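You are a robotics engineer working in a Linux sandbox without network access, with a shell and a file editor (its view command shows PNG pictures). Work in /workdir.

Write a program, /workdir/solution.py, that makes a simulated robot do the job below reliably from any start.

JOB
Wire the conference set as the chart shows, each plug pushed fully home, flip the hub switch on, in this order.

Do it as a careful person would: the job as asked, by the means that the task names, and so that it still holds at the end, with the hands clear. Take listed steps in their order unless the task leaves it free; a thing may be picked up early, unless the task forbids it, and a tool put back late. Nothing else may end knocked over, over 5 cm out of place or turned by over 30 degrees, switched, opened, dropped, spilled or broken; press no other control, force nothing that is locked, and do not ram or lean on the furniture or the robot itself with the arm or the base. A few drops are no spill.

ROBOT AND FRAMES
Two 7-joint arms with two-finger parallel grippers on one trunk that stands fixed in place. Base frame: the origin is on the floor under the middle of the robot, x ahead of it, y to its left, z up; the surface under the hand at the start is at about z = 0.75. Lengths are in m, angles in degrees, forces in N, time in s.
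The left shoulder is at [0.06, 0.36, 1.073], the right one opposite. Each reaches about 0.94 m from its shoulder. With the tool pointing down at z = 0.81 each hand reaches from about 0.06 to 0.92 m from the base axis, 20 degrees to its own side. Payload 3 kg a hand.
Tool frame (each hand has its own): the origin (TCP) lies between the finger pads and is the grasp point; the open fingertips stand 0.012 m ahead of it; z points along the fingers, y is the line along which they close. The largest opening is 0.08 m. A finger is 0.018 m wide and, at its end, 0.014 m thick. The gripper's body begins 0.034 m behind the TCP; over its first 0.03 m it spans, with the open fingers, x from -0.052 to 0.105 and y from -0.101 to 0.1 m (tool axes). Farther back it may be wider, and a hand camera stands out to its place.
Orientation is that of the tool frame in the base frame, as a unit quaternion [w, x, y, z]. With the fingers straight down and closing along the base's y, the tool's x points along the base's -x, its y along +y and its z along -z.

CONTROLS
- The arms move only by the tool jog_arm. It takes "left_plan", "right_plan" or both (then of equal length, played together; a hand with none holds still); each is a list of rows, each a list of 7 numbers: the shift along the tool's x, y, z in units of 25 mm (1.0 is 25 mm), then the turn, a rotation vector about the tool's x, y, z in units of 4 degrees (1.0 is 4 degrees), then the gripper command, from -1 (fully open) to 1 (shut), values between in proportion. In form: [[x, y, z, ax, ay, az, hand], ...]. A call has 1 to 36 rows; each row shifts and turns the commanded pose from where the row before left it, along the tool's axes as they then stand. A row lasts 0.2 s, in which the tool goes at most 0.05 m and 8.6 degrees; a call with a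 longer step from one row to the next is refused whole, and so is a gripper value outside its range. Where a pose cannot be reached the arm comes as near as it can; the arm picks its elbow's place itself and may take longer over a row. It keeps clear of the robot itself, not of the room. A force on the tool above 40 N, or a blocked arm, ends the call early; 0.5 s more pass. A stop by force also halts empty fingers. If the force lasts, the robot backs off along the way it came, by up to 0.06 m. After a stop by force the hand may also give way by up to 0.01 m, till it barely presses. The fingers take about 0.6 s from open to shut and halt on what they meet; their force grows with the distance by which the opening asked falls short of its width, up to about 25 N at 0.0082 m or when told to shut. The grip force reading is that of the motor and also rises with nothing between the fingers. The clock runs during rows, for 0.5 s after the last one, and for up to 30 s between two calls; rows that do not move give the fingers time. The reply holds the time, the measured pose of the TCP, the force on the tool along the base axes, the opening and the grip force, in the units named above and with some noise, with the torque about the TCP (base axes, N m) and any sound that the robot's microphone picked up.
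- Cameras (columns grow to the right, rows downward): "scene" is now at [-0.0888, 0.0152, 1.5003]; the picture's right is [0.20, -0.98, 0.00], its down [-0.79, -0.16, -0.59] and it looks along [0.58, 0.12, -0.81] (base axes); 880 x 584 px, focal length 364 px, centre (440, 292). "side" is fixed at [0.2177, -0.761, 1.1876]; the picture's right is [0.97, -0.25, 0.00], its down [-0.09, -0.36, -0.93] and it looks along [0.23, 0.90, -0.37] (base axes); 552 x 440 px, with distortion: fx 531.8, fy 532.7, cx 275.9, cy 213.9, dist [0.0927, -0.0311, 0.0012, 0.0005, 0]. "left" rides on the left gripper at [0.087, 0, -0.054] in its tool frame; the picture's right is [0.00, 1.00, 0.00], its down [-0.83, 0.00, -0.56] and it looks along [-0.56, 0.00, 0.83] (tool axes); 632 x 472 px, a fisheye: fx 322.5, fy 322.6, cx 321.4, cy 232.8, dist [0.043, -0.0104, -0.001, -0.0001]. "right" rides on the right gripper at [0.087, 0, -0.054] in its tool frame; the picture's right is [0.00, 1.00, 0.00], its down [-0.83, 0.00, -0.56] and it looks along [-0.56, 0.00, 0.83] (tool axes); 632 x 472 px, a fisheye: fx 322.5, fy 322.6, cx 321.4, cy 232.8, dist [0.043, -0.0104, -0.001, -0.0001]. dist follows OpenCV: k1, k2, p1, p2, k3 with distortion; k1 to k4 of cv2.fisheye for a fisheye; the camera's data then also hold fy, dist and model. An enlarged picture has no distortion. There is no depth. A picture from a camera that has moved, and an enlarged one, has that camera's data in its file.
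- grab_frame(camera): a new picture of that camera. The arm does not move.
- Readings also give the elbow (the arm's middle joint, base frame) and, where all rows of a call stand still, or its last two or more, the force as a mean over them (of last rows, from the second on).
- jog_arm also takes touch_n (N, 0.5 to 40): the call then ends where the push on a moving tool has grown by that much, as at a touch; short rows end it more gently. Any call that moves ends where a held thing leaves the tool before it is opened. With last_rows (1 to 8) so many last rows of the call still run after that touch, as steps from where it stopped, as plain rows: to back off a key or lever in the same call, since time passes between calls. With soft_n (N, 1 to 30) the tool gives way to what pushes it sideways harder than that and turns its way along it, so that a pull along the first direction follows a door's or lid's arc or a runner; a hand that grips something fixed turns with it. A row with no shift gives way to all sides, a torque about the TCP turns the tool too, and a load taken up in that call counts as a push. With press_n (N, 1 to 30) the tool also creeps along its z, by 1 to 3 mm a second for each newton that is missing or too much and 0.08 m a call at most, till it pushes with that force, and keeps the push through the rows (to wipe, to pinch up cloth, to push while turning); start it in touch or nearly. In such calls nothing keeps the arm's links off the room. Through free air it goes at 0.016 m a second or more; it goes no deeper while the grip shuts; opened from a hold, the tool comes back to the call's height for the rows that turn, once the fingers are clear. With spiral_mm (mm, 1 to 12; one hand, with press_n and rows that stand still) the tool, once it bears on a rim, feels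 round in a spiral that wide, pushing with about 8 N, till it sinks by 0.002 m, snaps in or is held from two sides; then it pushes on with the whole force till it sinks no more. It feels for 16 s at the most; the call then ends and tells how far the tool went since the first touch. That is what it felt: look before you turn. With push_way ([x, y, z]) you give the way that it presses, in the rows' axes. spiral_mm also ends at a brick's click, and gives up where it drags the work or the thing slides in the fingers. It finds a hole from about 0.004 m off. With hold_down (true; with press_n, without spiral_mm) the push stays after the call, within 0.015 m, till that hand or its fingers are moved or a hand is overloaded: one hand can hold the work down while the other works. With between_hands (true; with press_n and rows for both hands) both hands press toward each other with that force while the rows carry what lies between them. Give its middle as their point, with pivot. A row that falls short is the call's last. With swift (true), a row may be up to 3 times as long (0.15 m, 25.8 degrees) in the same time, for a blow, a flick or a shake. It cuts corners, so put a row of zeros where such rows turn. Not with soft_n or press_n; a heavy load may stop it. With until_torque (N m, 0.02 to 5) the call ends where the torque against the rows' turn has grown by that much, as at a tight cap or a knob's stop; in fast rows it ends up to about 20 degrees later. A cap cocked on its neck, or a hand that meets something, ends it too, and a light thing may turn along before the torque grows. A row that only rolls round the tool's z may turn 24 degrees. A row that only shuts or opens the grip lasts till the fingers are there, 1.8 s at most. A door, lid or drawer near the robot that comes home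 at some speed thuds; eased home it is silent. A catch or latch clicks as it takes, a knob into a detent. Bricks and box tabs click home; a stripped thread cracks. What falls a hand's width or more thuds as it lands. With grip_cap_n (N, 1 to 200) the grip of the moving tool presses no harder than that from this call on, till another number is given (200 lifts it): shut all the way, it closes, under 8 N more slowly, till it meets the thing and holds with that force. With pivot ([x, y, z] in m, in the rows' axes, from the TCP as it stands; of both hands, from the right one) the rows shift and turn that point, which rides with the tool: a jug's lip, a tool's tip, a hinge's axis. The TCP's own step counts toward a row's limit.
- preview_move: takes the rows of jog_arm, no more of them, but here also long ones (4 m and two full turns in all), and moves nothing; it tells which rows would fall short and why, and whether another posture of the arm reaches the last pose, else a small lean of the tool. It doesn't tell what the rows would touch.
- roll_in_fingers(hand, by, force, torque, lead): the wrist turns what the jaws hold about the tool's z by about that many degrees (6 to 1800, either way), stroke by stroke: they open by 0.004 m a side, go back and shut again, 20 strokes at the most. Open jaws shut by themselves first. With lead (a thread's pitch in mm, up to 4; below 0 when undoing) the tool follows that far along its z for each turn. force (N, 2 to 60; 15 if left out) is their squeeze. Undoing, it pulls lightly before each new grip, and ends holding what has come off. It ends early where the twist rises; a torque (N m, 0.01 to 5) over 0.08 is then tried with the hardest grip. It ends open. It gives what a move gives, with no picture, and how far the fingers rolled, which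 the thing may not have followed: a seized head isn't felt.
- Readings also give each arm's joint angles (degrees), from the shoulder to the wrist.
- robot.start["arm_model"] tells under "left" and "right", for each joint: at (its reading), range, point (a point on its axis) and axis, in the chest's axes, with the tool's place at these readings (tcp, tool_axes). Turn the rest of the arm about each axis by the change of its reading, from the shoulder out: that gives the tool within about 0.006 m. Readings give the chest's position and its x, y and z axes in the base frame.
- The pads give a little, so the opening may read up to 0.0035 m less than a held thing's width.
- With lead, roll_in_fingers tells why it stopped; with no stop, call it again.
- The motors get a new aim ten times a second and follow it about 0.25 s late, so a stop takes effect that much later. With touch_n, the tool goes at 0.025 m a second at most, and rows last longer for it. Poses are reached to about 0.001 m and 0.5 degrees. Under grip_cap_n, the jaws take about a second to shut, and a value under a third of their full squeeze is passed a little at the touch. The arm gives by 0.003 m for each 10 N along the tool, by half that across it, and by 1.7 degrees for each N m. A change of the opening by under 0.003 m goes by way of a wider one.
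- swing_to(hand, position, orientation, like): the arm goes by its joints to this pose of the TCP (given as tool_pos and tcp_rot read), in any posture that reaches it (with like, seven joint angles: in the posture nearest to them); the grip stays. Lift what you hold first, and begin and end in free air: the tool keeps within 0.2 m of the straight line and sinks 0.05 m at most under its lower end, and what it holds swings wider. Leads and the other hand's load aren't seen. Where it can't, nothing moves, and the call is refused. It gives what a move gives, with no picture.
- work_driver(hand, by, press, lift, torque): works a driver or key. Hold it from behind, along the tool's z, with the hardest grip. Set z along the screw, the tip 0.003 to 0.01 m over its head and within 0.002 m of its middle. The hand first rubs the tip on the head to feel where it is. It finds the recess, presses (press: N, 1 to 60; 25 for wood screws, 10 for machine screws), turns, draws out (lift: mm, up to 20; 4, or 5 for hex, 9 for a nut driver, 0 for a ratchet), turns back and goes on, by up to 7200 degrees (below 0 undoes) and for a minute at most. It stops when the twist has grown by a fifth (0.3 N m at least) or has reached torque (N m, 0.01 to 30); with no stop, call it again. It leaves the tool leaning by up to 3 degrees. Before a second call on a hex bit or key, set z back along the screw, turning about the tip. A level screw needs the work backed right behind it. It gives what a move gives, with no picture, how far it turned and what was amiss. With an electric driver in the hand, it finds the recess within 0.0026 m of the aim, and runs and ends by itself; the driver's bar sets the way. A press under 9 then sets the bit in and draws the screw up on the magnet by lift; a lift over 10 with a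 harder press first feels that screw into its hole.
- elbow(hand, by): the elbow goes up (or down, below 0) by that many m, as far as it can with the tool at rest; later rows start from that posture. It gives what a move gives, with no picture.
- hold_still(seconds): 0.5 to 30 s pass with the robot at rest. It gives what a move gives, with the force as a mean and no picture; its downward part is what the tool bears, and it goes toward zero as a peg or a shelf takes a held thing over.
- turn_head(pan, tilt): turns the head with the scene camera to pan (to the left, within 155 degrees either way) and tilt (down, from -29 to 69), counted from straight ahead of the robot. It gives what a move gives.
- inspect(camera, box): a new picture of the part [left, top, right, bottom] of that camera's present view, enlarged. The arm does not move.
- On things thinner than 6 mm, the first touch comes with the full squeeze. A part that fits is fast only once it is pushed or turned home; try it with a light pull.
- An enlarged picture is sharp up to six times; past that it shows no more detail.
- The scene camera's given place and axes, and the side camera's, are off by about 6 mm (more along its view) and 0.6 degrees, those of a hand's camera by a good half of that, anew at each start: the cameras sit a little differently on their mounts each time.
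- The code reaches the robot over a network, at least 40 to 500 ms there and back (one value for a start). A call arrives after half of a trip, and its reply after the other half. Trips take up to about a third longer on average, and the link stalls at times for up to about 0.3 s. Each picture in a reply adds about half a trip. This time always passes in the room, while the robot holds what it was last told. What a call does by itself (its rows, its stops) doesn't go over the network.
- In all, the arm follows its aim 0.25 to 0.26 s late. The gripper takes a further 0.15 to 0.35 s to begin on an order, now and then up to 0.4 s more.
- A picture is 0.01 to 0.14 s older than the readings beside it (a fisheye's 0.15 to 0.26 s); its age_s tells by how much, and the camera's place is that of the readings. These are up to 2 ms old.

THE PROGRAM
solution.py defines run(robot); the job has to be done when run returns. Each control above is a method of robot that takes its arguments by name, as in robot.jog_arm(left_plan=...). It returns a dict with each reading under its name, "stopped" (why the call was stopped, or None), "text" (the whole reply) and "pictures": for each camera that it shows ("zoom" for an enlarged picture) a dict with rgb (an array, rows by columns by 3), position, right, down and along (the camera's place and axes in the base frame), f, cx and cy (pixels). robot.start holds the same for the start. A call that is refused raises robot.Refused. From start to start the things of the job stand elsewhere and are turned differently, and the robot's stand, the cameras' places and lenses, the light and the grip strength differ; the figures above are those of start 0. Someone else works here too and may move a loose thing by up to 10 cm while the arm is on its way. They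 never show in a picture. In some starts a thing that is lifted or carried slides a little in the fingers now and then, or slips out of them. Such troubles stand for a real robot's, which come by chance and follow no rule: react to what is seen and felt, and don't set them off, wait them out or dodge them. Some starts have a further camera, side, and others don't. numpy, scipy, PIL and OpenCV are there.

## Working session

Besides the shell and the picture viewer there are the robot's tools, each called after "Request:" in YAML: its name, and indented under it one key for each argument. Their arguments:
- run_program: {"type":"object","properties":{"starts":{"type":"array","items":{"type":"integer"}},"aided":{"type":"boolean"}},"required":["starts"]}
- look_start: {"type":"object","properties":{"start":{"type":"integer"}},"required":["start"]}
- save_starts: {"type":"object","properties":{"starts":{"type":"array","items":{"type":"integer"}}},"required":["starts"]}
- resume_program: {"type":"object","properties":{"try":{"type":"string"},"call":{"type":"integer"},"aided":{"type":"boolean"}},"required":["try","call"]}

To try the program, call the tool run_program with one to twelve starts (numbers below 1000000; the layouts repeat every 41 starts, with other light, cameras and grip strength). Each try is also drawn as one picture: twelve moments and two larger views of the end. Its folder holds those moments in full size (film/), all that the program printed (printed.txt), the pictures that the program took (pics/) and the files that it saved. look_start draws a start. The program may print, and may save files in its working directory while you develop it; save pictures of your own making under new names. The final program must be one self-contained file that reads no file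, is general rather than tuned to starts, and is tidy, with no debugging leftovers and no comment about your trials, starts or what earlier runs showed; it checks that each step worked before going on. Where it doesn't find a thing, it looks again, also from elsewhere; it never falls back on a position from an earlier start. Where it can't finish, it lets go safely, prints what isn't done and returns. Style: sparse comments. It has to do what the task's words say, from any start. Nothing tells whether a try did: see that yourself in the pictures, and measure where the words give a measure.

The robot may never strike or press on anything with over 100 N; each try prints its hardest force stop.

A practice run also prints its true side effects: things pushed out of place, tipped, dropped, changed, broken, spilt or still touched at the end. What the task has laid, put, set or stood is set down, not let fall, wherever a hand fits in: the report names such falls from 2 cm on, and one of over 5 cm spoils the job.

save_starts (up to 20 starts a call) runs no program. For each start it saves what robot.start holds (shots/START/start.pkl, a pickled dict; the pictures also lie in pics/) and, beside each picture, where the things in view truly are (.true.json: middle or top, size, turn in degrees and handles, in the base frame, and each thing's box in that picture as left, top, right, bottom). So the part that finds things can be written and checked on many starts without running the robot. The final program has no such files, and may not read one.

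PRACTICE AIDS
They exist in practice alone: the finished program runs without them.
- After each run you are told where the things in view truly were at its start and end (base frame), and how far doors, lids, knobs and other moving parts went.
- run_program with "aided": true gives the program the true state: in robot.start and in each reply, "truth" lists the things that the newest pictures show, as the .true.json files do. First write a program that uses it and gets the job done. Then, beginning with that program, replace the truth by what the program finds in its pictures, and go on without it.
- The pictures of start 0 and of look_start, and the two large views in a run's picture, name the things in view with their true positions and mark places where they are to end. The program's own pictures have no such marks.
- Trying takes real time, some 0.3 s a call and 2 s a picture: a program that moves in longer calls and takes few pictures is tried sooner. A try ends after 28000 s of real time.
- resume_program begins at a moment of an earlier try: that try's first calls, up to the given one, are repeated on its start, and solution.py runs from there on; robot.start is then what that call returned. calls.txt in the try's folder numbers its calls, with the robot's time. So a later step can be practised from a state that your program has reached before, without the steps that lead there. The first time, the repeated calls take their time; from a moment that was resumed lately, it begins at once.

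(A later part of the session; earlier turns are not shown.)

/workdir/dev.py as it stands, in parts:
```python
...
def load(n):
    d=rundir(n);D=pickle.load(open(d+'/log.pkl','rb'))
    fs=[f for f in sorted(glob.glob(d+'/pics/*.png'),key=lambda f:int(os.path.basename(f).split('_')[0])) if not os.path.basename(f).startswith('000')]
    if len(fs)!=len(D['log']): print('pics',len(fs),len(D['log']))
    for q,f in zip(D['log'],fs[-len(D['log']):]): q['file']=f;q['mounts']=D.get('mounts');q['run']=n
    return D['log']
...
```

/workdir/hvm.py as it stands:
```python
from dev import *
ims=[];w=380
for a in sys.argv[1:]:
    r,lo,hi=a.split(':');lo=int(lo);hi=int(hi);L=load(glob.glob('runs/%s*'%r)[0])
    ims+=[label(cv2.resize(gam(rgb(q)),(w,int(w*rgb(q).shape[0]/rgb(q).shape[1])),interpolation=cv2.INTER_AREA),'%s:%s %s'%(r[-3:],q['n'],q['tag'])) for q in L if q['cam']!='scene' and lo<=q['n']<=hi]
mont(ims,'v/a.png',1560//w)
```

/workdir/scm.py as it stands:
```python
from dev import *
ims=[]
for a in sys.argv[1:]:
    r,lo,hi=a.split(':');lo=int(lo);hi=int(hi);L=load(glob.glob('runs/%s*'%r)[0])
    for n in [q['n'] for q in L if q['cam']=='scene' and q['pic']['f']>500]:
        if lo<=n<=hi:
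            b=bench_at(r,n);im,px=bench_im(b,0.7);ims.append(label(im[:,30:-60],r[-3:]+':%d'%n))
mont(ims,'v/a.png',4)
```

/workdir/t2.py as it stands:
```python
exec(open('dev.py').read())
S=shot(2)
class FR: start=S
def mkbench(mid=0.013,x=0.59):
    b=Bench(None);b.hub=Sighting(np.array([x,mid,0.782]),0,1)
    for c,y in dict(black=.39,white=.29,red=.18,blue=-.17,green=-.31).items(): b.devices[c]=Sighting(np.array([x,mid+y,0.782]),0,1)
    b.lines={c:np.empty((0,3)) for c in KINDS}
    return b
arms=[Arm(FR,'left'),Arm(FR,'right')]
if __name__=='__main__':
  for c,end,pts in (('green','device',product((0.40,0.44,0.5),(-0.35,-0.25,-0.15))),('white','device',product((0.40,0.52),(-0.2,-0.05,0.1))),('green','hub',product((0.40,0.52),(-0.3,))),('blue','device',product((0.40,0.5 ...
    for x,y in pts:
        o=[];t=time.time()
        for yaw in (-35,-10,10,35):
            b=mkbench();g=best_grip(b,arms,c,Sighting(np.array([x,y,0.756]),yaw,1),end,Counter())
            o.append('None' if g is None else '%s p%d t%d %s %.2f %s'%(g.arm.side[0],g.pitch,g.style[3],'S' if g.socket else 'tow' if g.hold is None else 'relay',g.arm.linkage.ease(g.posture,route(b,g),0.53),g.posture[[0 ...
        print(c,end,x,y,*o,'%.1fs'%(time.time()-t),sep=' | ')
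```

```bash
cd /workdir && cat src/50_arm.py src/60_bench.py src/rec.py; cat tr.sh; cat ed.py; cat ins.py; cat dev.py
```

```text
class Arm:
    """One arm with its gripper and camera; keeps track of the commanded pose."""

    def __init__(self, robot, side):
        self.robot, self.side = robot, side
        self.sign = 1 if side == "left" else -1
        self.reply = robot.start
        self.aim, self.aim_axes = self.position, self.axes
        self.width = self.opening
        self.mount = MOUNT_PLACE, MOUNT_AXES
        self.linkage = Linkage(robot.start["arm_model"][side], robot.start["chest position"])
        self.table, self.felt_table = TABLE, False
        self.snapped = False

    @property
    def position(self):
        return np.array(self.reply[self.side + "_tool_pos"])

    @property
    def axes(self):
        return Rotation.from_quat(np.roll(self.reply[self.side + "_tcp_rot"], -1)).as_matrix()

    @property
    def force(self):
        return np.array(self.reply[self.side + "_wrist_force"])

    @property
    def opening(self):
        return self.reply[self.side + "_opening"]

    @property
    def joints(self):
        return np.array(self.reply[self.side + "_joint angles"])

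    def follow(self, path, width=None, step=0.04, still=0, **options):
        """Goes through the poses (place, axes); tells whether it got to the end."""
        if width is not None:
            self.width = width
        grip = float(np.clip(1 - self.width / 0.04, -1, 1))
        rows = []
        for place, axes in between([(self.aim, self.aim_axes)] + path, step):
            turn = Rotation.from_matrix(self.aim_axes.T @ axes).as_rotvec(degrees=True)
            rows.append([*(self.aim_axes.T @ (place - self.aim) / 0.025).tolist(), *(turn / 4).tolist(), grip])
            self.aim, self.aim_axes = place, axes
        rows += [[0, 0, 0, 0, 0, 0, grip]] * still
        for first in range(0, len(rows), 36):
            self.reply = self.robot.jog_arm(**{self.side + "_plan": rows[first:first + 36]}, **options)
            self.snapped |= "snap" in self.reply["text"]
            if self.reply["stopped"]:
                break
        if self.reply["stopped"] or "out of reach" in self.reply["text"]:
            self.aim, self.aim_axes = self.position, self.axes
        return not self.reply["stopped"]

    def swing(self, place, axes, posture, splits=2):
        """Goes to a pose by the joints; a way that is refused is taken in halves."""
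        turn = Rotation.from_matrix([self.aim_axes, axes])
        try:
            self.reply = self.robot.swing_to(hand=self.side, position=place.tolist(), like=posture.tolist(),
                                             orientation=np.roll(turn[1].as_quat(), 1).tolist())
        except self.robot.Refused:
            if not splits:
                return self.go(place, axes)
            return (self.swing((self.aim + place) / 2, turn.mean().as_matrix(), (self.joints + posture) / 2, splits - 1)
                    and self.swing(place, axes, posture, splits - 1))
        self.aim, self.aim_axes = (self.position, self.axes) if self.reply["stopped"] else (place, axes)
        return not self.reply["stopped"]

    def go(self, place, axes=None, **options):
        return self.follow([(np.asarray(place, float), self.aim_axes if axes is None else axes)], **options)

    def shift(self, by, **options):
        return self.go(self.aim + by, **options)

    def set_width(self, width):
        self.follow([], width=width, still=1)

    def close_in(self, path, way):
        """Ends a path slowly along a way, so that friction evens out, and notes how far the tool stays off to the side."""
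        place, axes = path[-1]
        if not self.follow(path[:-1] + [(place - back * MM * way, axes) for back in (9, 6, 4, 2, 0)], step=0.02):
            return False
        error = self.position - place
        self.aim = place + 0.7 * (error - way * (error @ way))
        return True

    def view_of(self, picture):
        axes = View(picture).axes @ MOUNT_AXES.T
        view = View(picture, self.position + axes @ self.mount[0], axes @ self.mount[1])
        inner = self.opening / 2 / MM
        parts = [box_corners((-10, 10), (inner - 1, inner + 15), (-7, 11)),
                 np.vstack([box_corners((-10, 10), (inner + 7, inner + 16), [-6]),
                            box_corners((-11.5, 11.5), (inner + 14, inner + 27), (-21, -36))])]
        for part in parts + [p * [1, -1, 1] for p in parts] + [box_corners((-80, 20), (-100, 100), (-33, -50))]:
            view.hide(self.position + part @ axes.T * MM)
        return view

    def look(self, point=None, radius=None):
        if point is None:
            return self.view_of(self.robot.grab_frame(camera=self.side)["pictures"][self.side])
        whole = View(self.robot.start["pictures"][self.side], self.position + self.axes @ self.mount[0],
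                     self.axes @ self.mount[1])
        half = whole.focal[0] * np.arctan(radius / np.linalg.norm(point - whole.position))
        return self.view_of(zoom(self.robot, self.side, whole, whole.project(point) + [[-half], [half]]))

    def calibrate(self):
        mount = fit_mount(self.look(self.position, self.opening / 2 + 0.022).picture, self.opening)
        self.mount = mount or self.mount
        return mount is not None


def zoom(robot, camera, whole, pixels):
    size = np.array(whole.rgb.shape[1::-1])
    low = np.clip(pixels.min(0), 0, size - 30)
    high = np.clip(pixels.max(0), low + 30, size)
    return robot.inspect(camera=camera, box=[int(v) for v in (*low, *high)])["pictures"]["zoom"]

# Boxes in mm (ahead, left, up) from the table under a socket.
BASE = ((0, 88), (-38, 38), (0, 56))
MICROPHONE = [BASE, ((50, 80), (-6, 6), (56, 140)), ((28, 62), (-12, 12), (140, 197))]
DEVICE_SHAPES = {"black": [BASE], "white": [BASE, ((19, 70), (-37, 37), (66, 122)), ((11, 19), (-14, 14), (80, 108))],
                 "red": MICROPHONE, "blue": MICROPHONE, "green": [((0, 88), (-70, 70), (0, 150))]}
HUB_SHAPE = [((0, 88), (-103, 103), (0, 56)), ((30, 44), (-72, -48), (56, 72))]
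SEATED_PLUG = ((-48, 0), (-9, 9), (25, 39))
SIDE_WALL = 0.517
FRONT_EDGE = 0.252
BENCH_CELL = 1.5 * MM
TRACE_STEP = 5 * MM
ENDS = ("device", "hub")


class Bench:
    """Where the sockets, the loose plugs and the cables are."""

    def __init__(self, robot):
        self.robot = robot
        self.camera_error = np.zeros(6)
        self.whole = self.view = self.grid = self.hub = None
        self.devices, self.loose, self.shares, self.cables, self.lines = {}, {}, {}, {}, {}
        self.empty, self.plugged = {}, set()

    @property
    def middle(self):
        return self.hub.point[1] if self.hub else 0.0

    @property
    def wall(self):
        return self.middle + SIDE_WALL

    @property
    def rear(self):
        """How far ahead the front of a device is when it stands at the rail."""
        return max(socket.point[0] for socket in (self.hub, *self.devices.values()))

    def on_table(self, points):
        return (points[..., 0] > FRONT_EDGE) & (np.abs(points[..., 1] - self.middle) < SIDE_WALL - 0.01)

    def socket(self, colour, end):
        if end == "device":
            return self.devices.get(colour)
        return self.hub._replace(point=self.hub.point + KINDS[colour].slot * HUB_PITCH * heading(self.hub.yaw + 90))

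    def set_socket(self, colour, end, socket):
        if end == "device":
            self.devices[colour] = socket
        else:
            self.hub = socket._replace(point=socket.point - KINDS[colour].slot * HUB_PITCH * heading(socket.yaw + 90))

    def open_ends(self, colour):
        return [end for end in ENDS if (colour, end) not in self.plugged]

    def solids(self, plugs=True):
        """Origin, axes and limits of each box that stands in the hand's way."""
        shapes = [(self.hub, HUB_SHAPE)] + [(socket, DEVICE_SHAPES[colour]) for colour, socket in self.devices.items()]
        shapes += [(self.socket(*port), [SEATED_PLUG]) for port in self.plugged if plugs]
        return [(at_height(socket.point, TABLE), frame(socket.yaw), np.array(box) * MM)
                for socket, boxes in shapes for box in boxes]

    def head_view(self, picture, error):
        view = View(picture)
        view.position = view.position + 8 * MM * error[:3]
        view.axes = Rotation.from_rotvec(0.01 * error[3:]).as_matrix() @ view.axes
        return view

    def look(self):
        if self.whole is None:
            self.robot.turn_head(pan=3, tilt=52)
            self.whole = View(self.robot.grab_frame(camera="scene")["pictures"]["scene"])
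        corners = box_corners((0.29, 0.68), (self.middle - 0.48, self.middle + 0.48), [TABLE])
        self.read(self.head_view(zoom(self.robot, "scene", self.whole, self.whole.project(corners)), self.camera_error))

    def read(self, view):
        self.read_sockets(view)
        if self.hub:
            self.view = view
            self.grid, self.shares, self.loose = self.read_leads(view)
            self.cables = {colour: long_parts(share) for colour, share in self.shares.items()}
            for colour, plugs in self.loose.items():
                if sum(plug.score > 0.62 for plug in plugs) > len(self.open_ends(colour)):
                    self.plugged.discard(max(((colour, end) for end in ENDS if (colour, end) in self.empty.keys() & self.plugged),
                                             key=self.empty.get, default=None))
                del plugs[len(self.open_ends(colour)):]
                line = self.lines[colour] = trace_lead(self, colour)
                plugs[:] = map(facing_away, plugs, (line, line[::-1]))

    def cable_at(self, colour, points):
        """How much these points in space are in line with a part of that lead."""
        return on_grid(self.cables[colour], self.grid, self.view.slide_to(points, self.grid[0, 0, 2]))

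    def unwired(self):
        return {colour for colour in KINDS if len(self.open_ends(colour)) == 2}

    def crossing(self, colour):
        """The leads that cross this one."""
        return {other for other, line in self.lines.items()
                if other != colour and (np.linalg.norm(line[:, None] - self.lines[colour], axis=2) < TRACE_STEP).any()}

    def read_sockets(self, view):
        found = {}
        for colour in KINDS:
            rough = [socket for x in (0.585, 0.5) for socket in scan_sockets(
                view, colour, np.array([x, self.middle, TABLE + SOCKET_HEIGHT]), [0], 0.56, 0.07, cell=1.0)]
            fits = [(fit_socket(view, colour, socket), socket.score) for socket in distinct(rough, 0.02)[:3] if socket.score > 0.66]
            found[colour] = [socket for socket, score in fits if socket.score > max(0.82, 1.62 - score)]
        votes = [(colour, socket, socket.point - [0, KINDS[colour].slot * HUB_PITCH, 0])
                 for colour in KINDS for socket in found[colour]]
        rows = [{colour: socket for colour, socket, other in votes if np.linalg.norm(other - middle) < 0.025}
                for _, _, middle in votes if not self.hub or np.linalg.norm(middle - self.hub.point) < 0.105]
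        row = max(rows, key=len, default={})
        if len(row) < (1 if self.hub else 3):
            row = {}
        yaw = np.median([socket.yaw for socket in row.values()] or 0)
        seen = {(colour, "hub"): socket._replace(yaw=yaw) for colour, socket in row.items()}
        for colour in KINDS if row or self.hub else ():
            if others := [socket for socket in found[colour] if socket is not row.get(colour)]:
                seen[colour, "device"] = others[0]
        self.empty = {port: socket.score for port, socket in seen.items()}
        for port, socket in seen.items():
            if port not in self.plugged:
                self.set_socket(*port, socket)

    def read_leads(self, view):
        for origin, axes, box in self.solids():
            view.hide(origin + box_corners(*(box + [-3 * MM, 3 * MM])) @ axes.T)
        grid = level_grid(np.array([0.42, self.middle, TABLE + 6 * MM]), 0, 0.19, 0.52, BENCH_CELL)
        shares = {colour: share * self.on_table(grid) for colour, share in lead_shares(view, grid, BENCH_CELL).items()}
        return grid, shares, {colour: [plug for plug in match_plugs(view, colour, grid, BENCH_CELL, share)[:2]
                                       if plug.score > 0.45] for colour, share in shares.items()}

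    def align(self, hand_views):
        """Corrects the head camera by the plugs that the hand cameras see too."""
        pairs = [(far.point, near.point) for view in hand_views for colour, plugs in self.read_leads(view)[2].items()
                 for near in plugs for far in self.loose[colour] if np.linalg.norm(near.point - far.point) < 0.035]
        if pairs:
            far, near = map(np.array, zip(*pairs))
            picture, pixels = self.view.picture, self.view.project(far)
            self.camera_error = least_squares(
                lambda x: np.r_[(self.head_view(picture, x).project(near) - pixels).ravel() / 3, x], np.zeros(6),
                loss="soft_l1").x
            self.read(self.head_view(picture, self.camera_error))


def long_parts(share):
    """A slightly widened mask of a lead, without specks."""
    labels, _ = ndimage.label(cv2.dilate(share, disc(10 * MM, BENCH_CELL)) > 0.4)
    areas = np.bincount(labels.ravel()) * BENCH_CELL ** 2
    return (labels > 0) & (areas[labels] > 0.0007)


def on_grid(image, grid, points):
    """Values of an image over a level grid at these points."""
    cells = (points - grid[0, 0])[..., :2] / (grid[1, 0, 0] - grid[0, 0, 0])
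    return ndimage.map_coordinates(image.astype(np.float32), np.moveaxis(cells, -1, 0), order=1)




import pickle, time, sys, traceback
np.set_printoptions(precision=4,suppress=True,linewidth=200)
LIMIT_S=1000;LIMIT_BAD=4
class Abort(Exception): pass
class Rec:
    def __init__(s,robot):
        s.r=robot;s.start=robot.start;s.Refused=robot.Refused;s.last=robot.start;s.log=[];s.n=0;s.t0=time.time();s.moves=[];s.out=open('trace.txt','w');s.states=[];s.grip=None;s.bad=0
    def note(s,*a): print(*a,file=s.out,flush=True)
    def __getattr__(s,name):
        def f(**kw):
            fr=sys._getframe(1);tag='';col=''
            while fr:
                if isinstance(fr.f_locals.get('self'),Job):
                    if not tag and fr.f_code.co_name!='w': tag=fr.f_code.co_name
                    if not col and fr.f_code.co_name in('wire_lead','press_home','is_home'): col=fr.f_locals['colour']
                fr=fr.f_back
            if s.last['clock']-s.start['clock']>LIMIT_S or s.bad>=LIMIT_BAD: raise Abort()
            try: r=getattr(s.r,name)(**kw);s.n+=1
            except s.Refused as e: s.note('   > refused',name,e);print('REFUSED',s.n,name,str(e)[:100]);raise
            if 'clock' in r and 'left_tool_pos' in r:
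                s.last=r;s.moves.append((s.n,name,kw,{k:v for k,v in r.items() if k not in('pictures','truth')}))
                if name in('jog_arm','swing_to'):
                    h=kw.get('hand') or ('left' if 'left_plan' in kw else 'right')
                    extra=[l[:150] for l in r['text'].split('\n') if not l.startswith(('left_','right_','chest','head','clock','stops so','left joints','right joints'))]
                    extra=[('touch' if 'as much as was asked' in l else l) for l in extra]
                    s.note('#%d'%s.n,r['clock'],h[0],tag,(np.array(r[h+'_tool_pos'])*1000).round(1),'F',r[h+'_wrist_force'],'w',r[h+'_opening'],'%s e%d'%(np.round(r[h+'_joint angles']).astype(int),r[h+'_elbow'][1]*1000) if tag in('rest','sight_socket','hover','wire_end','') or 'press_n' in kw else '',np.round(kw['like']).astype(int) if tag=='hover' and 'like' in kw else '',*extra)
                    if tag=='press_home' and 'snap' in r['text']: print('[RESNAP',s.n,col,end='] ')
                    if r['stopped'] and 'touch' not in extra and 'press_n' not in kw: print('[STOP',s.n,tag,r['stopped'][31:76].replace('the force on the tool passed its',''),end='] ');s.bad+=0.5*('held' not in r['stopped'])
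            for c,p in r.get('pictures',{}).items():
                s.log.append(dict(n=s.n,cam=kw.get('camera'),tag=tag+' '+col,pic={k:v for k,v in p.items() if k!='rgb'},truth=r.get('truth'),grip=s.grip,read={k:v for k,v in s.last.items() if k not in('pictures','truth','text','arm_model')}))
            return r
        return f
def brief(x):
    if isinstance(x,Grip): return 'Grip(%s %s yaw %.0f p%d roll %.0f style %s hold %s)'%(x.arm.side[0],(x.place[:2]*1000).round(),np.degrees(np.arctan2(-x.axes[0,1],x.axes[1,1])),x.pitch,np.degrees(x.axes[2,1]),x.style,None if x.hold is None else (x.hold*1000).round(1))
    if isinstance(x,Tow): return 'Tow(%s %s)'%(x.arm.side[0],[(*(p*1000).round().astype(int).tolist(),round(bearing(-a[:,0]))) for p,a in x.draw+x.lay[-1:]])
    if isinstance(x,Sighting): return 'S(%s %.1f %.2f)'%((x.point[:2]*1000).round(1),x.yaw,x.score)
    return str(x)[:100]
REC=None
def traced(f):
    def w(*a,**k):
        r=f(*a,**k);REC.note('   >',f.__name__,*[x for x in a if isinstance(x,str)],brief(r))
        if f.__name__=='pick_up':
            REC.bad+=0.7*(r is None);REC.grip=r and tuple(r._replace(arm=r.arm.side,socket=r.socket and tuple(r.socket)))
            print('%d:%s%s'%(REC.n,a[1][:3],'-' if r is None else '~relay' if r.socket is None else ''),end=' ')
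        if f.__name__=='fit_seated_plug': print('%s%.0f/'%(a[1][:3],r.score*100),end='')
        if f.__name__=='fit_front': print('none' if r is None else '%.1f'%((r.point-a[1].point)[0]*1000),end=' ')
        if f.__name__=='press_home': REC.bad+=1.0*(not r)
        if f.__name__=='find_socket' and r is None: print('nosock',end=' ');REC.bad+=0.4
        if f.__name__=='pin_is_in' and not a[1].snapped: print('.',end='')
        if f.__name__=='push_in': print('in' if r else 'FAIL',end=' | ');REC.bad+=0.6*(not r)
        if f.__name__=='pull_out': print('%d:pull-%s%s'%(REC.n,a[1][:3],'' if r else '-FAIL'),end=' ');REC.bad+=0.3*(not r)
        if f.__name__ in('push_by_boot','lay_down','fetch_block','hoist','press_home'): print(f.__name__,end=' ')
        return r
    return w
for _n in ('best_grip','fit_plug','fit_seated_plug','fit_front','find_socket','best_tow','fit_cable','boot_grip','find_slider','find_block'): globals()[_n]=traced(globals()[_n])
for _n in ('pick_up','push_in','pull_out','press_home','pin_is_in','push_by_boot','lay_down','fetch_block','hoist'): setattr(Job,_n,traced(getattr(Job,_n)))
_look=Bench.look
def _l(b):
    _look(b);REC.note('   > bench',REC.n,'plugged',len(b.plugged),'empty',len(b.empty),{c:[brief(p) for p in b.loose[c]] for c in KINDS if b.loose[c]} if 0 else [len(b.loose[c]) for c in KINDS])
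    REC.states.append((REC.n,set(b.plugged),b.camera_error,b.hub and tuple(b.hub),{c:tuple(s) for c,s in b.devices.items()}))
Bench.look=_l
def run(robot):
    global REC
    REC=Rec(robot);job=Job(REC)
    try:
        dev_work(job) if 'dev_work' in globals() else job.work()
        job.finish();job.report()
    except Abort: print('ABORT')
    except Exception: traceback.print_exc(file=sys.stdout)
    pickle.dump(dict(log=REC.log,moves=REC.moves,states=REC.states,mounts={a.side:a.mount for a in job.arms}),open('log.pkl','wb'));print('clock',REC.last['clock'],'calls',REC.n)
#!/bin/bash
# tr.sh rundir from to
awk -v a=$2 -v b=$3 '/^#/{n=substr($1,2)+0} n>=a && n<=b' runs/$1*/trace.txt | sed -E 's/the (left|right) tool went since the first touch:/went/; s/stopped in row ([0-9]+) \((left|right) hand\):/row\1/; s/the force on the tool passed its limit at/LIMIT/; s/; the commanded pose.*//; s/\(the readings.*//; s/it sank and bears again, or is held from two sides/sank/; s/hardest press of base, trunk or arm so far:/HP/; s/ +/ /g' | cut -c1-200
def sub(f,a,b,c=1):
    s=open(f).read();assert a in s,(f,a);open(f,'w').write(s.replace(a,b,c))
def between(f,a,b,new):
    s=open(f).read();i=s.index(a);j=s.index(b,i) if b else len(s);open(f,'w').write(s[:i]+new+s[j:])
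import glob,re,sys,os
import numpy as np
def insertions(lo='029',hi='999'):
  out=[]
  for d in sorted(glob.glob('runs/0*')):
    if not lo<=d[5:8]<=hi or d[5:8] in('031','032') or not os.path.exists(d+'/trace.txt'): continue
    T=open(d+'/trace.txt').read().split('\n');cur=None;n=0;towed=set()
    for l in T:
        if l.startswith('#'): n=int(l.split()[0][1:])
        if '> pull_out' in l: towed.add(l.split()[2])
        if '> fit_plug' in l: fit=(n+1,[float(x) for x in re.findall(r'-?\d+\.?\d*',l)])
        if '> pick_up' in l and 'Grip' in l: pk=dict(c=l.split()[2],end=l.split()[3],p=int(re.findall(r' p(\d+)',l)[0]),arm=re.findall(r'Grip\((.)',l)[0],roll=int(re.findall(r'roll (-?\d+)',l)[0]),turn=int(re.findall(r'(-?\d+)\) hold',l)[0]),n=fit[0],fit=fit[1],run=d,towed=l.split()[2] in towed)
        if '> find_socket' in l and 'None' not in l: cur=[l];ns=n+1
        elif cur is not None:
            cur.append(l)
            if 'let_go' in l or 'lay_down' in l:
                P=[x for x in cur if ('push_in' in x or 'push_by_boot' in x) and x.startswith('#') and ('touch' in x or 'snap' in x)]
                res='miss' if 'lay_down' in l else 'boot' if any('boot' in x for x in cur) else 'first' if P and 'snap' in P[0] else 'second'
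                out.append(dict(pk,res=res,ns=ns,sock=[float(x) for x in re.findall(r'-?\d+\.?\d*',cur[0])],lines=cur));cur=None
  return out
if __name__=='__main__':
    from collections import Counter
    I=insertions(*sys.argv[1:]);print(len(I))
    for key in (('c','end'),('arm','p'),('towed',),('roll',),('turn',)):
        for k in sorted({tuple(i[a] for a in key) for i in I}):
            C=Counter(i['res'] for i in I if tuple(i[a] for a in key)==k);print(key,k,[C[r] for r in('first','second','boot','miss')])
import pickle,time,glob,os,sys,json
from PIL import Image
from mont import mont
for f in sorted(glob.glob('src/[0-9]*.py')): exec(compile(open(f).read(),f,'exec'))
np.set_printoptions(precision=4,suppress=True,linewidth=200)
def rundir(n): return sorted(glob.glob('runs/%03d_*'%n))[0] if isinstance(n,int) else n
def load(n):
    d=rundir(n);D=pickle.load(open(d+'/log.pkl','rb'))
    fs=[f for f in sorted(glob.glob(d+'/pics/*.png'),key=lambda f:int(os.path.basename(f).split('_')[0])) if not os.path.basename(f).startswith('000')]
    if len(fs)!=len(D['log']): print('pics',len(fs),len(D['log']))
    for q,f in zip(D['log'],fs[-len(D['log']):]): q['file']=f;q['mounts']=D.get('mounts');q['run']=n
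    return D['log']
def rgb(q): return np.array(Image.open(q['file']).convert('RGB'))
def view(q):
    p=dict(q['pic'],rgb=rgb(q));h=q['cam']
    if h not in('left','right'): return View(p)
    R=View(p).axes@MOUNT_AXES.T;m=q['mounts'][h]
    return View(p,np.array(q['read'][h+'_tool_pos'])+R@m[0],R@m[1])
def label(im,t):
    im=np.ascontiguousarray(im);cv2.putText(im,str(t),(4,18),0,0.6,(255,255,0),2);return im
def show(Q,cols=4,scale=0.7,out='v/a.png'):
    mont([label(rgb(q),'%s %s'%(q['n'],q['tag'])) for q in Q],out,cols,scale=scale)
def shot(s): return pickle.load(open('shots/%d/start.pkl'%s,'rb'))
def start_view(S,h):
    p=S['pictures'][h];m=fit_mount(p,S[h+'_opening']) or (MOUNT_PLACE,MOUNT_AXES)
    R=View(p).axes@MOUNT_AXES.T
    return View(p,np.array(S[h+'_tool_pos'])+R@m[0],R@m[1])
def u8(im,g=1): return np.ascontiguousarray(np.clip(im*g,0,255).astype(np.uint8))
def true_plugs(T,c):
    out=[]
    for t in T or []:
        if t['name']==c+' plug':
            yaw=wrap(t['yaw']+90);k=KINDS[c]
            out.append(Sighting(np.array(t['centre'])-(k.pin-9)/2*MM*heading(yaw),yaw,t.get('tilt')))
    return out
def fake_arm(q):
    h=q['cam'];a=Arm.__new__(Arm);a.side=h;a.reply=q['read'];a.mount=q['mounts'][h];return a
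def view(q):
    p=dict(q['pic'],rgb=rgb(q))
    return fake_arm(q).view_of(p) if q['cam'] in('left','right') else View(p)
def gam(im,g=0.6): return u8(255*(np.clip(im,0,255)/255.)**g)
def shim(sh): return u8(np.stack([sh['white']+sh['red']+0.6*sh['black'],sh['white']+sh['green']+0.6*sh['black'],sh['white']+sh['blue']],-1)[::-1,::-1],255)
def scenes(r,lo=0,hi=9999,cols=3,w=500,out='v/a.png',tags=('look','prepare')):
    Q=[q for q in load(r) if q['cam']=='scene' and q['pic']['f']>500 and lo<=q['n']<=hi]
    mont([label(cv2.resize(gam(rgb(q)),None,fx=w/rgb(q).shape[1],fy=w/rgb(q).shape[1],interpolation=cv2.INTER_AREA)[int(w*0.1):],'%s %s'%(q['n'],q['tag'])) for q in Q],out,cols)
def bench_at(run,n):
    d=glob.glob('runs/%s*'%run)[0];L=load(d);D=pickle.load(open(d+'/log.pkl','rb'))
    q=[q for q in L if q['cam']=='scene' and q['pic']['f']>500 and q['n']<=n][-1]
    b=Bench(None);S=[s for s in D.get('states',[]) if s[0]<=n]
    if S and S[-1][3]:
        s=S[-1];b.plugged=set(s[1]);b.camera_error=s[2];b.hub=Sighting(*s[3]);b.devices={c:Sighting(*v) for c,v in s[4].items()}
    b.read(b.head_view(dict(q['pic'],rgb=rgb(q)),b.camera_error));b.truth=q['truth']
    return b
def bench_im(b,s=1):
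    im=b.view.sample(b.grid,BENCH_CELL);im=gam(im*100/np.median(im))[::-1,::-1]
    im=cv2.resize(im,None,fx=s,fy=s,interpolation=cv2.INTER_AREA)
    px=lambda p:((b.grid[-1,-1]-p)[...,1::-1]/BENCH_CELL*s).round().astype(np.int32)
    return im,px
def bench_shot(s):
    S=shot(s);b=Bench(None);b.read(View(S['pictures']['scene']));return b
```

```bash
cd /workdir && ./tr.sh 036_start87 42 56; echo; ./tr.sh 036_start84 76 90; python hvm.py 036_start87:44:56
```

```text
#42 81.8 l rest [ 450. 355.2 1220.1] F [0.4, 0.3, 0.0] w 0.0189 [ 0 -30 0 127 0 83 1] e359 
 > bench 43 plugged 2 empty 8 [2, 2, 0, 2, 2]
 > best_grip black device Grip(l [412. 362.] yaw 21 p0 roll 0 style (False, 0, 0) hold [-18. 0. 6.3])
#44 86.3 l hover [411.9 362.8 980.3] F [0.8, -0.9, -0.4] w 0.0189 [ -1 -27 0 161 0 46 21] e358 [ 0 -27 0 161 0 46 21]
#45 87.9 l hover [411.8 360.9 842.2] F [-0.3, 0.7, -0.8] w 0.0218 [ -1 -2 1 165 0 17 21] e357 
 > fit_plug black S([416.5 363.5] 19.0 0.46)
 > best_grip black device Grip(l [413. 362.] yaw 19 p0 roll 0 style (False, 0, 0) hold [-18. 0. 6.3])
#47 91.3 l set_fingers [412.8 361.9 778.3] F [-0.4, 0.9, 0.3] w 0.0218 
#48 94.5 l set_fingers [412.8 362. 762.9] F [0.1, 0.5, 0.4] w 0.0218 row12 LIMIT 40 N 
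#49 95.4 l set_fingers [412.8 361.9 762.5] F [-0.8, 0.2, 0.4] w 0.0218 
#50 96.8 l pick_up [412.8 361.9 762.5] F [-1.3, -0.7, -0.5] w 0.0109 
#51 99.0 l pick_up [412.9 361.9 824.4] F [-0.5, 0.3, -0.7] w 0.0109 
 > pick_up black device Grip(l [413. 362.] yaw 19 p0 roll 0 style (False, 0, 0) hold [-18. 0. 5.9])
#52 101.2 l sight_socket [518.2 355.2 871.7] F [0.1, 0.3, -0.9] w 0.0109 [ -2 6 2 146 0 28 1] e361 
 > find_socket black S([582.4 398.7] -1.3 1.00)
#54 104.4 l push_in [549.8 399.2 787.5] F [0.3, -0.2, -0.1] w 0.0109 
#55 108.5 l push_in [574.5 399. 788. ] F [-0.1, -0.3, 0.0] w 0.0109 heard: snap touch
 > pin_is_in True
 > push_in Grip(l [413. 362.] yaw 19 p0 roll 0 style (False, 0, 0) hold [-18. 0. 5.9])
#56 110.3 l let_go [574.5 399. 788. ] F [-0.5, 0.0, -0.6] w 0.019 

#76 139.7 r make_room [ 500.2 -483. 1369.5] F [-0.8, -0.2, -0.5] w 0.0299 
#77 144.1 l hover [477.6 -95.7 979.8] F [-0.7, 0.2, -1.3] w 0.0194 [124 52 -80 120 51 40 17] e101 [125 54 -81 120 54 42 16]
#78 145.6 l hover [478.1 -94.2 843.2] F [-0.6, 1.0, 1.2] w 0.0271 [113 58 -61 119 63 28 12] e64 
 > fit_plug white S([495.3 -96. ] -2.5 0.64)
 > best_grip white device Grip(l [479. -95.] yaw -2 p25 roll 0 style (False, 25, 0) hold [-30. 0. 9.5])
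#80 148.8 l set_fingers [479.1 -95.1 780.7] F [-0.3, 0.4, 0.1] w 0.0271 
#81 151.1 l set_fingers [479.6 -95.8 766.1] F [-0.8, 0.6, 1.1] w 0.0271 
#82 152.4 l pick_up [479.6 -95.8 766. ] F [0.3, -0.1, -0.5] w 0.016 
#83 154.1 l pick_up [479.7 -95.4 825.6] F [0.1, -0.5, 0.0] w 0.0 
 > pick_up white device Grip(l [480. -96.] yaw -2 p25 roll 0 style (False, 25, 0) hold [-30. 0. 10.9])
#84 155.0 l rise [479.6 -96. 826. ] F [-0.7, -0.1, 0.3] w 0.0 row1 the held thing left the tool
#85 159.0 l rest [ 449.5 368.1 1220.2] F [0.5, -0.1, 0.7] w 0.0 [ 0 -30 -1 127 0 84 -1] e361 
#86 161.1 r rest [ 450.2 -332.3 1220.3] F [-0.6, 0.4, 0.0] w 0.0299 [ 1 -30 2 126 1 84 3] e-358 
 > bench 87 plugged 4 empty 8 [0, 2, 0, 2, 2]
 > best_grip white device Grip(l [488. -96.] yaw -0 p20 roll 0 style (False, 20, 0) hold [-26. 0. 9.3])
#88 165.3 r make_room [ 500.1 -482.7 1370. ] F [0.0, 0.3, -0.1] w 0.0299 
#89 169.6 l hover [486.8 -96.6 979.9] F [0.3, 0.6, -0.1] w 0.0 [120 50 -79 116 49 47 20] e100 [121 53 -80 116 52 48 18]
#90 171.2 l hover [488.1 -96.3 844.7] F [-0.4, -0.6, 0.0] w 0.027 [110 58 -62 115 61 35 16] e66 
 > fit_plug white S([501. -96.5] -2.0 0.61)
 > best_grip white device Grip(l [489. -96.] yaw -2 p20 roll 0 style (False, 20, 0) hold [-26. 0. 9.3])
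```

View /workdir/v/a.png

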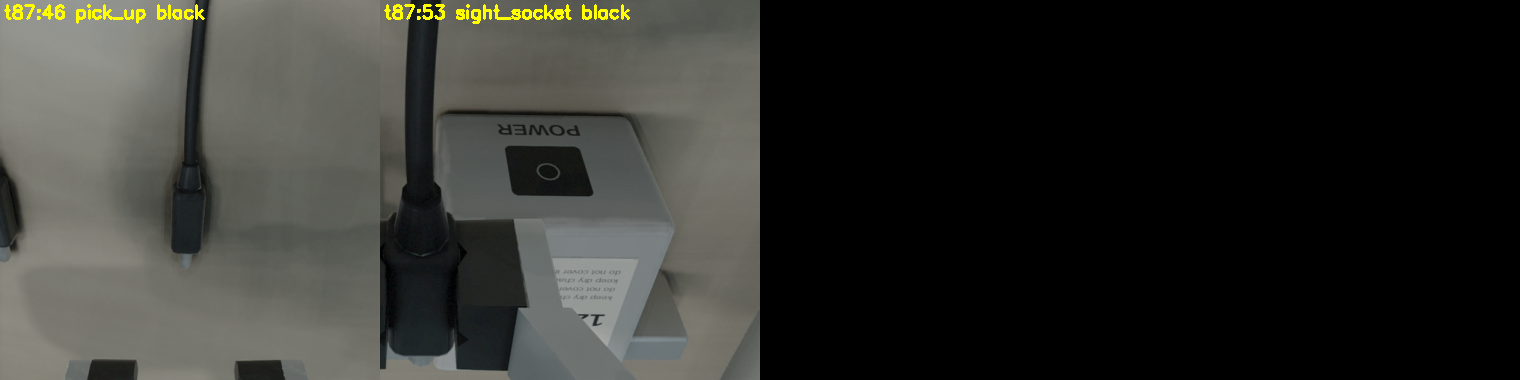

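```bash
cd /workdir && python - <<'E'
import pickle,glob
D=pickle.load(open(glob.glob('runs/036_start87*')[0]+'/log.pkl','rb'))
for m in D['moves']:
    if m[0] in(47,48):
        print(m[0],m[1],{k:(len(v) if isinstance(v,list) else v) for k,v in m[2].items()});print(m[3]['text'][:900])
E
ls runs/036_start87*/; grep -h "LIMIT\|passed its limit" runs/03[3-6]*/trace.txt | cut -c1-220; sed -n 1,68p src/45_joints.py
```

```text
47 jog_arm {'left_plan': 6}
clock: 91.3
left_tool_pos: [0.4128, 0.3619, 0.7783]
left_tcp_rot: [0.001, -0.164, 0.986, 0.0]
left_wrist_force: [-0.4, 0.9, 0.3]
left_torque: [-0.02, 0.0, -0.01]
left_opening: 0.0218
left_gripper_force: 0.1
left_joint angles: [-0.8, 13.2, 0.2, 162.4, -1.2, 4.3, 19.4]
left_elbow: [0.213, 0.364, 1.3622]
right_tool_pos: [0.4501, -0.3446, 1.2198]
right_tcp_rot: [-0.001, -0.001, 1.0, 0.002]
right_wrist_force: [0.3, -0.3, -0.1]
right_torque: [0.01, 0.01, 0.02]
right_opening: 0.0191
right_gripper_force: 0.1
right_joint angles: [0.8, -30.3, 1.1, 126.6, 0.7, 83.7, 1.5]
right_elbow: [-0.0285, -0.3615, 1.3859]
left joints allow a turn about the tool's z of: [280.0, -150.0]
chest position: [-0.0, -0.0001, 1.0731]
chest axes: [[1.0, 0.0, 0.0], [0.0, 1.0, 0.0], [0.0, 0.0, 1.0]]
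head pan, tilt: [3.1, 52.0]
48 jog_arm {'left_plan': 19, 'touch_n': 3}
clock: 94.5
left_tool_pos: [0.4128, 0.362, 0.7629]
left_tcp_rot: [0.001, -0.164, 0.986, 0.0]
left_wrist_force: [0.1, 0.5, 0.4]
left_torque: [-0.02, 0.02, 0.04]
left_opening: 0.0218
left_gripper_force: 0.1
left_joint angles: [-0.6, 17.0, 0.0, 161.4, -1.2, 1.5, 19.5]
left_elbow: [0.2304, 0.3622, 1.3503]
right_tool_pos: [0.4501, -0.3446, 1.2198]
right_tcp_rot: [-0.001, -0.001, 1.0, 0.002]
right_wrist_force: [0.4, -0.2, -0.9]
right_torque: [0.0, 0.01, 0.0]
right_opening: 0.0191
right_gripper_force: 0.0
right_joint angles: [0.8, -30.3, 1.1, 126.6, 0.7, 83.7, 1.5]
right_elbow: [-0.0284, -0.359, 1.3879]
left joints allow a turn about the tool's z of: [280.0, -150.0]
chest position: [-0.0, -0.0001, 1.0731]
chest axes: [[1.0, 0.0, 0.0], [0.0, 1.0, 0.0], [0.0, 0.0, 1.0]]
head pan, tilt: [3.1, 52.0]
stops so far: 1, the hardest at 40 N
stopped in row 12 (left hand): the force on the tool passed its
calls.txt
film
film.png
log.pkl
pics
printed.txt
solution.py
trace.txt
#48 94.5 l set_fingers [412.8 362.  762.9] F [0.1, 0.5, 0.4] w 0.0218   stopped in row 12 (left hand): the force on the tool passed its limit at 40 N (the readings are from after the stop); the commanded pose is now the 


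EASY = 0.25


class Linkage:
    """An arm's joints, to foresee how it will move between poses."""

    def __init__(self, model, chest):
        self.chest = np.array(chest)
        self.at, self.range, self.points, self.axes, self.tcp, self.tool = (
            np.array(model[key], float) for key in ("at", "range", "point", "axis", "tcp", "tool_axes"))

    def pose(self, joints):
        """The tool's place and axes, its Jacobian and a point of each joint."""
        turn, shift, points, axes = np.eye(3), self.chest, [], []
        turns = Rotation.from_rotvec(self.axes * np.radians(joints - self.at)[:, None]).as_matrix()
        for point, axis, own in zip(self.points, self.axes, turns):
            points.append(turn @ point + shift)
            axes.append(turn @ axis)
            turn, shift = turn @ own, shift + turn @ (point - own @ point)
        place = turn @ self.tcp + shift
        return place, turn @ self.tool.T, np.hstack([np.cross(axes, place - points), axes]).T, np.array(points)

    def solve(self, joints, place, axes, rounds):
        for _ in range(rounds):
            now, now_axes, jacobian, _ = self.pose(joints)
            error = np.r_[place - now, Rotation.from_matrix(axes @ now_axes.T).as_rotvec()]
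            step = np.degrees(jacobian.T @ np.linalg.solve(jacobian @ jacobian.T + 1e-4 * np.eye(6), error))
            joints = joints + step / max(1, np.abs(step).max() / 15)
        return joints

    def ease(self, joints, path, wall):
        """The least margin, along a path, to singular postures, joint limits and the side wall; 1 is ample."""
        least = 1.0
        for place, axes in between(path, 0.03):
            joints = self.solve(joints, place, axes, 2)
            now, _, jacobian, points = self.pose(joints)
            least = min(least, np.linalg.svd(jacobian, compute_uv=False)[-1] / 0.1,
                        (joints - self.range[:, 0]).min() / 12, (self.range[:, 1] - joints).min() / 12,
                        (wall - points[3:5, 1] - [0.12, 0.1]).min() / 0.04, 1 - np.linalg.norm(now - place) / 0.01)
            if least < 0:
                break
        return least

    def easiest_posture(self, path, wall):
        """Strain and joint angles of the best posture in which to begin a path."""
        place, axes = path[0]
        outward, yaw = bearing(place - self.points[0]), bearing(-axes[:, 0])
        options = []
        for swivel, twist in product((0, -30, 30, -60, 60), (0, -100, 100)):
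            seed = np.array([swivel - outward, 20 + abs(swivel) / 3, -swivel, 130, twist, abs(twist) / 3, 0])
            seed[6] = wrap(yaw - outward - twist + 45) - 45
            joints = self.solve(seed, place, axes, 20)
            ease = self.ease(joints, path, wall)
            strain = 5 * max(0.7 - ease, 0) + np.abs(joints[[2, 4]]).sum() / 120
            options.append((strain if ease > EASY else np.inf, joints))
        return min(options, key=lambda option: option[0])


def between(path, step):
    """Poses along a path, no more than a step or 7.5 degrees apart; the first is left out."""
    for (start, start_axes), (end, end_axes) in zip(path, path[1:]):
        turn = Rotation.from_matrix(start_axes.T @ end_axes).as_rotvec()
        count = int(max(1, np.ceil(np.linalg.norm(end - start) / step), np.ceil(np.linalg.norm(turn) / 0.13)))
        for share in np.arange(1, count + 1) / count:
            yield start + share * (end - start), start_axes @ Rotation.from_rotvec(share * turn).as_matrix()
```

```bash
cd /workdir && for d in runs/03[3-6]*; do echo -n "$d: "; grep "set_fingers" $d/trace.txt | grep "touch\|limit" | sed -E 's/^#([0-9]+) [0-9.]+ (.) set_fingers \[ *[-0-9.]+ +[-0-9.]+ +([0-9.]+) *\].*/\2\3/' | tr '\n' ' '; echo; done
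```

```text
runs/033_start127: l763.4 r762.4 r762.3 
runs/033_start93: l762.4 r762.4 l762.4 l768.5 r762.2 l762.3 
runs/034_start134: l762.5 r762.1 l762.6 l762.4 l762.3 
runs/034_start92: l763.4 r762.4 r762.4 l762.3 l766.1 l762.3 
runs/034_start97: l764.7 r762.4 l762.3 l762.3 l762.2 r762.3 
runs/035_start101: r762.4 l762.2 l762.4 
runs/035_start82: l762.4 l765.9 r762.4 r762.3 
runs/035_start83: l763.6 l762.3 r762.2 l762.4 
runs/035_start89: l763.4 l762.3 r762.4 r762.3 l762.2 
runs/035_start96: l763.3 r762.5 r762.5 l766.8 l762.2 l766.3 
runs/035_start98: l763.6 r762.1 l762.4 r762.6 
runs/036_start100: l762.4 r762.3 l762.1 l762.3 l762.3 r762.1 r789.7 l782.6 
runs/036_start84: l762.4 r762.4 r774.1 r775.3 l762.3 
runs/036_start85: l763.5 r762.4 
runs/036_start87: l762.9 r762.2 l762.3 
runs/036_start88: l763.5 r762.2 r762.2 r762.3 
runs/036_start90: l763.4 l762.3 r762.1 
runs/036_start95: l763.4 r762.2 r762.4 r762.4 l762.3 
runs/036_start99: l763.6 r763.5 r762.3 
```

```bash
cd /workdir && python ins.py && python scm.py 036_start88:40:200 && cat t19.py && cat runs/036_start88*/printed.txt
```

```text
216
('c', 'end') ('black', 'device') [21, 0, 2, 2]
('c', 'end') ('black', 'hub') [19, 2, 0, 0]
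('c', 'end') ('blue', 'device') [16, 3, 2, 2]
('c', 'end') ('blue', 'hub') [18, 2, 1, 2]
('c', 'end') ('green', 'device') [18, 0, 1, 0]
('c', 'end') ('green', 'hub') [14, 3, 2, 0]
('c', 'end') ('red', 'device') [21, 0, 1, 0]
('c', 'end') ('red', 'hub') [20, 2, 0, 0]
('c', 'end') ('white', 'device') [18, 2, 0, 1]
('c', 'end') ('white', 'hub') [14, 0, 7, 0]
('arm', 'p') ('l', 0) [51, 6, 6, 0]
('arm', 'p') ('l', 8) [24, 0, 3, 1]
('arm', 'p') ('l', 14) [7, 0, 0, 1]
('arm', 'p') ('l', 20) [14, 2, 0, 0]
('arm', 'p') ('l', 25) [20, 2, 1, 3]
('arm', 'p') ('r', 0) [29, 3, 4, 1]
('arm', 'p') ('r', 8) [6, 1, 1, 0]
('arm', 'p') ('r', 14) [6, 0, 0, 0]
('arm', 'p') ('r', 20) [4, 0, 0, 0]
('arm', 'p') ('r', 25) [18, 0, 1, 1]
('towed',) (False,) [117, 8, 11, 2]
('towed',) (True,) [62, 6, 5, 5]
('roll',) (-8,) [2, 2, 1, 0]
('roll',) (0,) [175, 12, 8, 7]
('roll',) (8,) [2, 0, 7, 0]
('turn',) (-10,) [1, 0, 0, 0]
('turn',) (0,) [178, 14, 16, 7]
exec(open('t2.py').read().split("if __name__")[0])
b=bench_at(sys.argv[1],int(sys.argv[2]));c=sys.argv[3]
print(len(b.lines[c]),b.middle)
for cost,cable,hang in sorted(cable_grips(b,c,[]),key=lambda o:o[0])[:14]:
    o=[]
    for arm,turn in product(arms,(0,180)):
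        yaw=wrap(cable.yaw+turn);place=at_height(cable.point,0.762)
        p=tow_paths(b,arm,c,cable,hang,yaw)
        if p:
            s,_=arm.linkage.easiest_posture(from_above(p[1]+p[2]),b.wall);o.append('%s%d ok %.1f strain %.1f above %s'%(arm.side[0],yaw,p[0],s,p[1][-1][0].round(2)))
        else: o.append('%s%d st %.2f room %d'%(arm.side[0],yaw,stretch(arm,place,yaw,0),has_room(b,arm,place,yaw)))
    print('%.1f'%cost,cable.point[:2].round(3),'%.2f'%hang,*o,sep=' | ')
19:red .in | push_by_boot red85/3.3 [RESNAP 42 red] press_home 53:red in | 76:pull-blu 87:blu~relay lay_down 101:blu in | 112:blu- 118:blu- 133:pull-blu 143:blu in | REFUSED 153 swing_to it found no way there; nothing moved
REFUSED 154 swing_to it found no way there; nothing moved
REFUSED 155 swing_to it found no way there; nothing moved
169:pull-bla 177:bla- 188:bla in | 200:bla- 208:bla- 212:pull-bla-FAIL 213:pull-bla-FAIL ABORT
clock 511.8 calls 213
```

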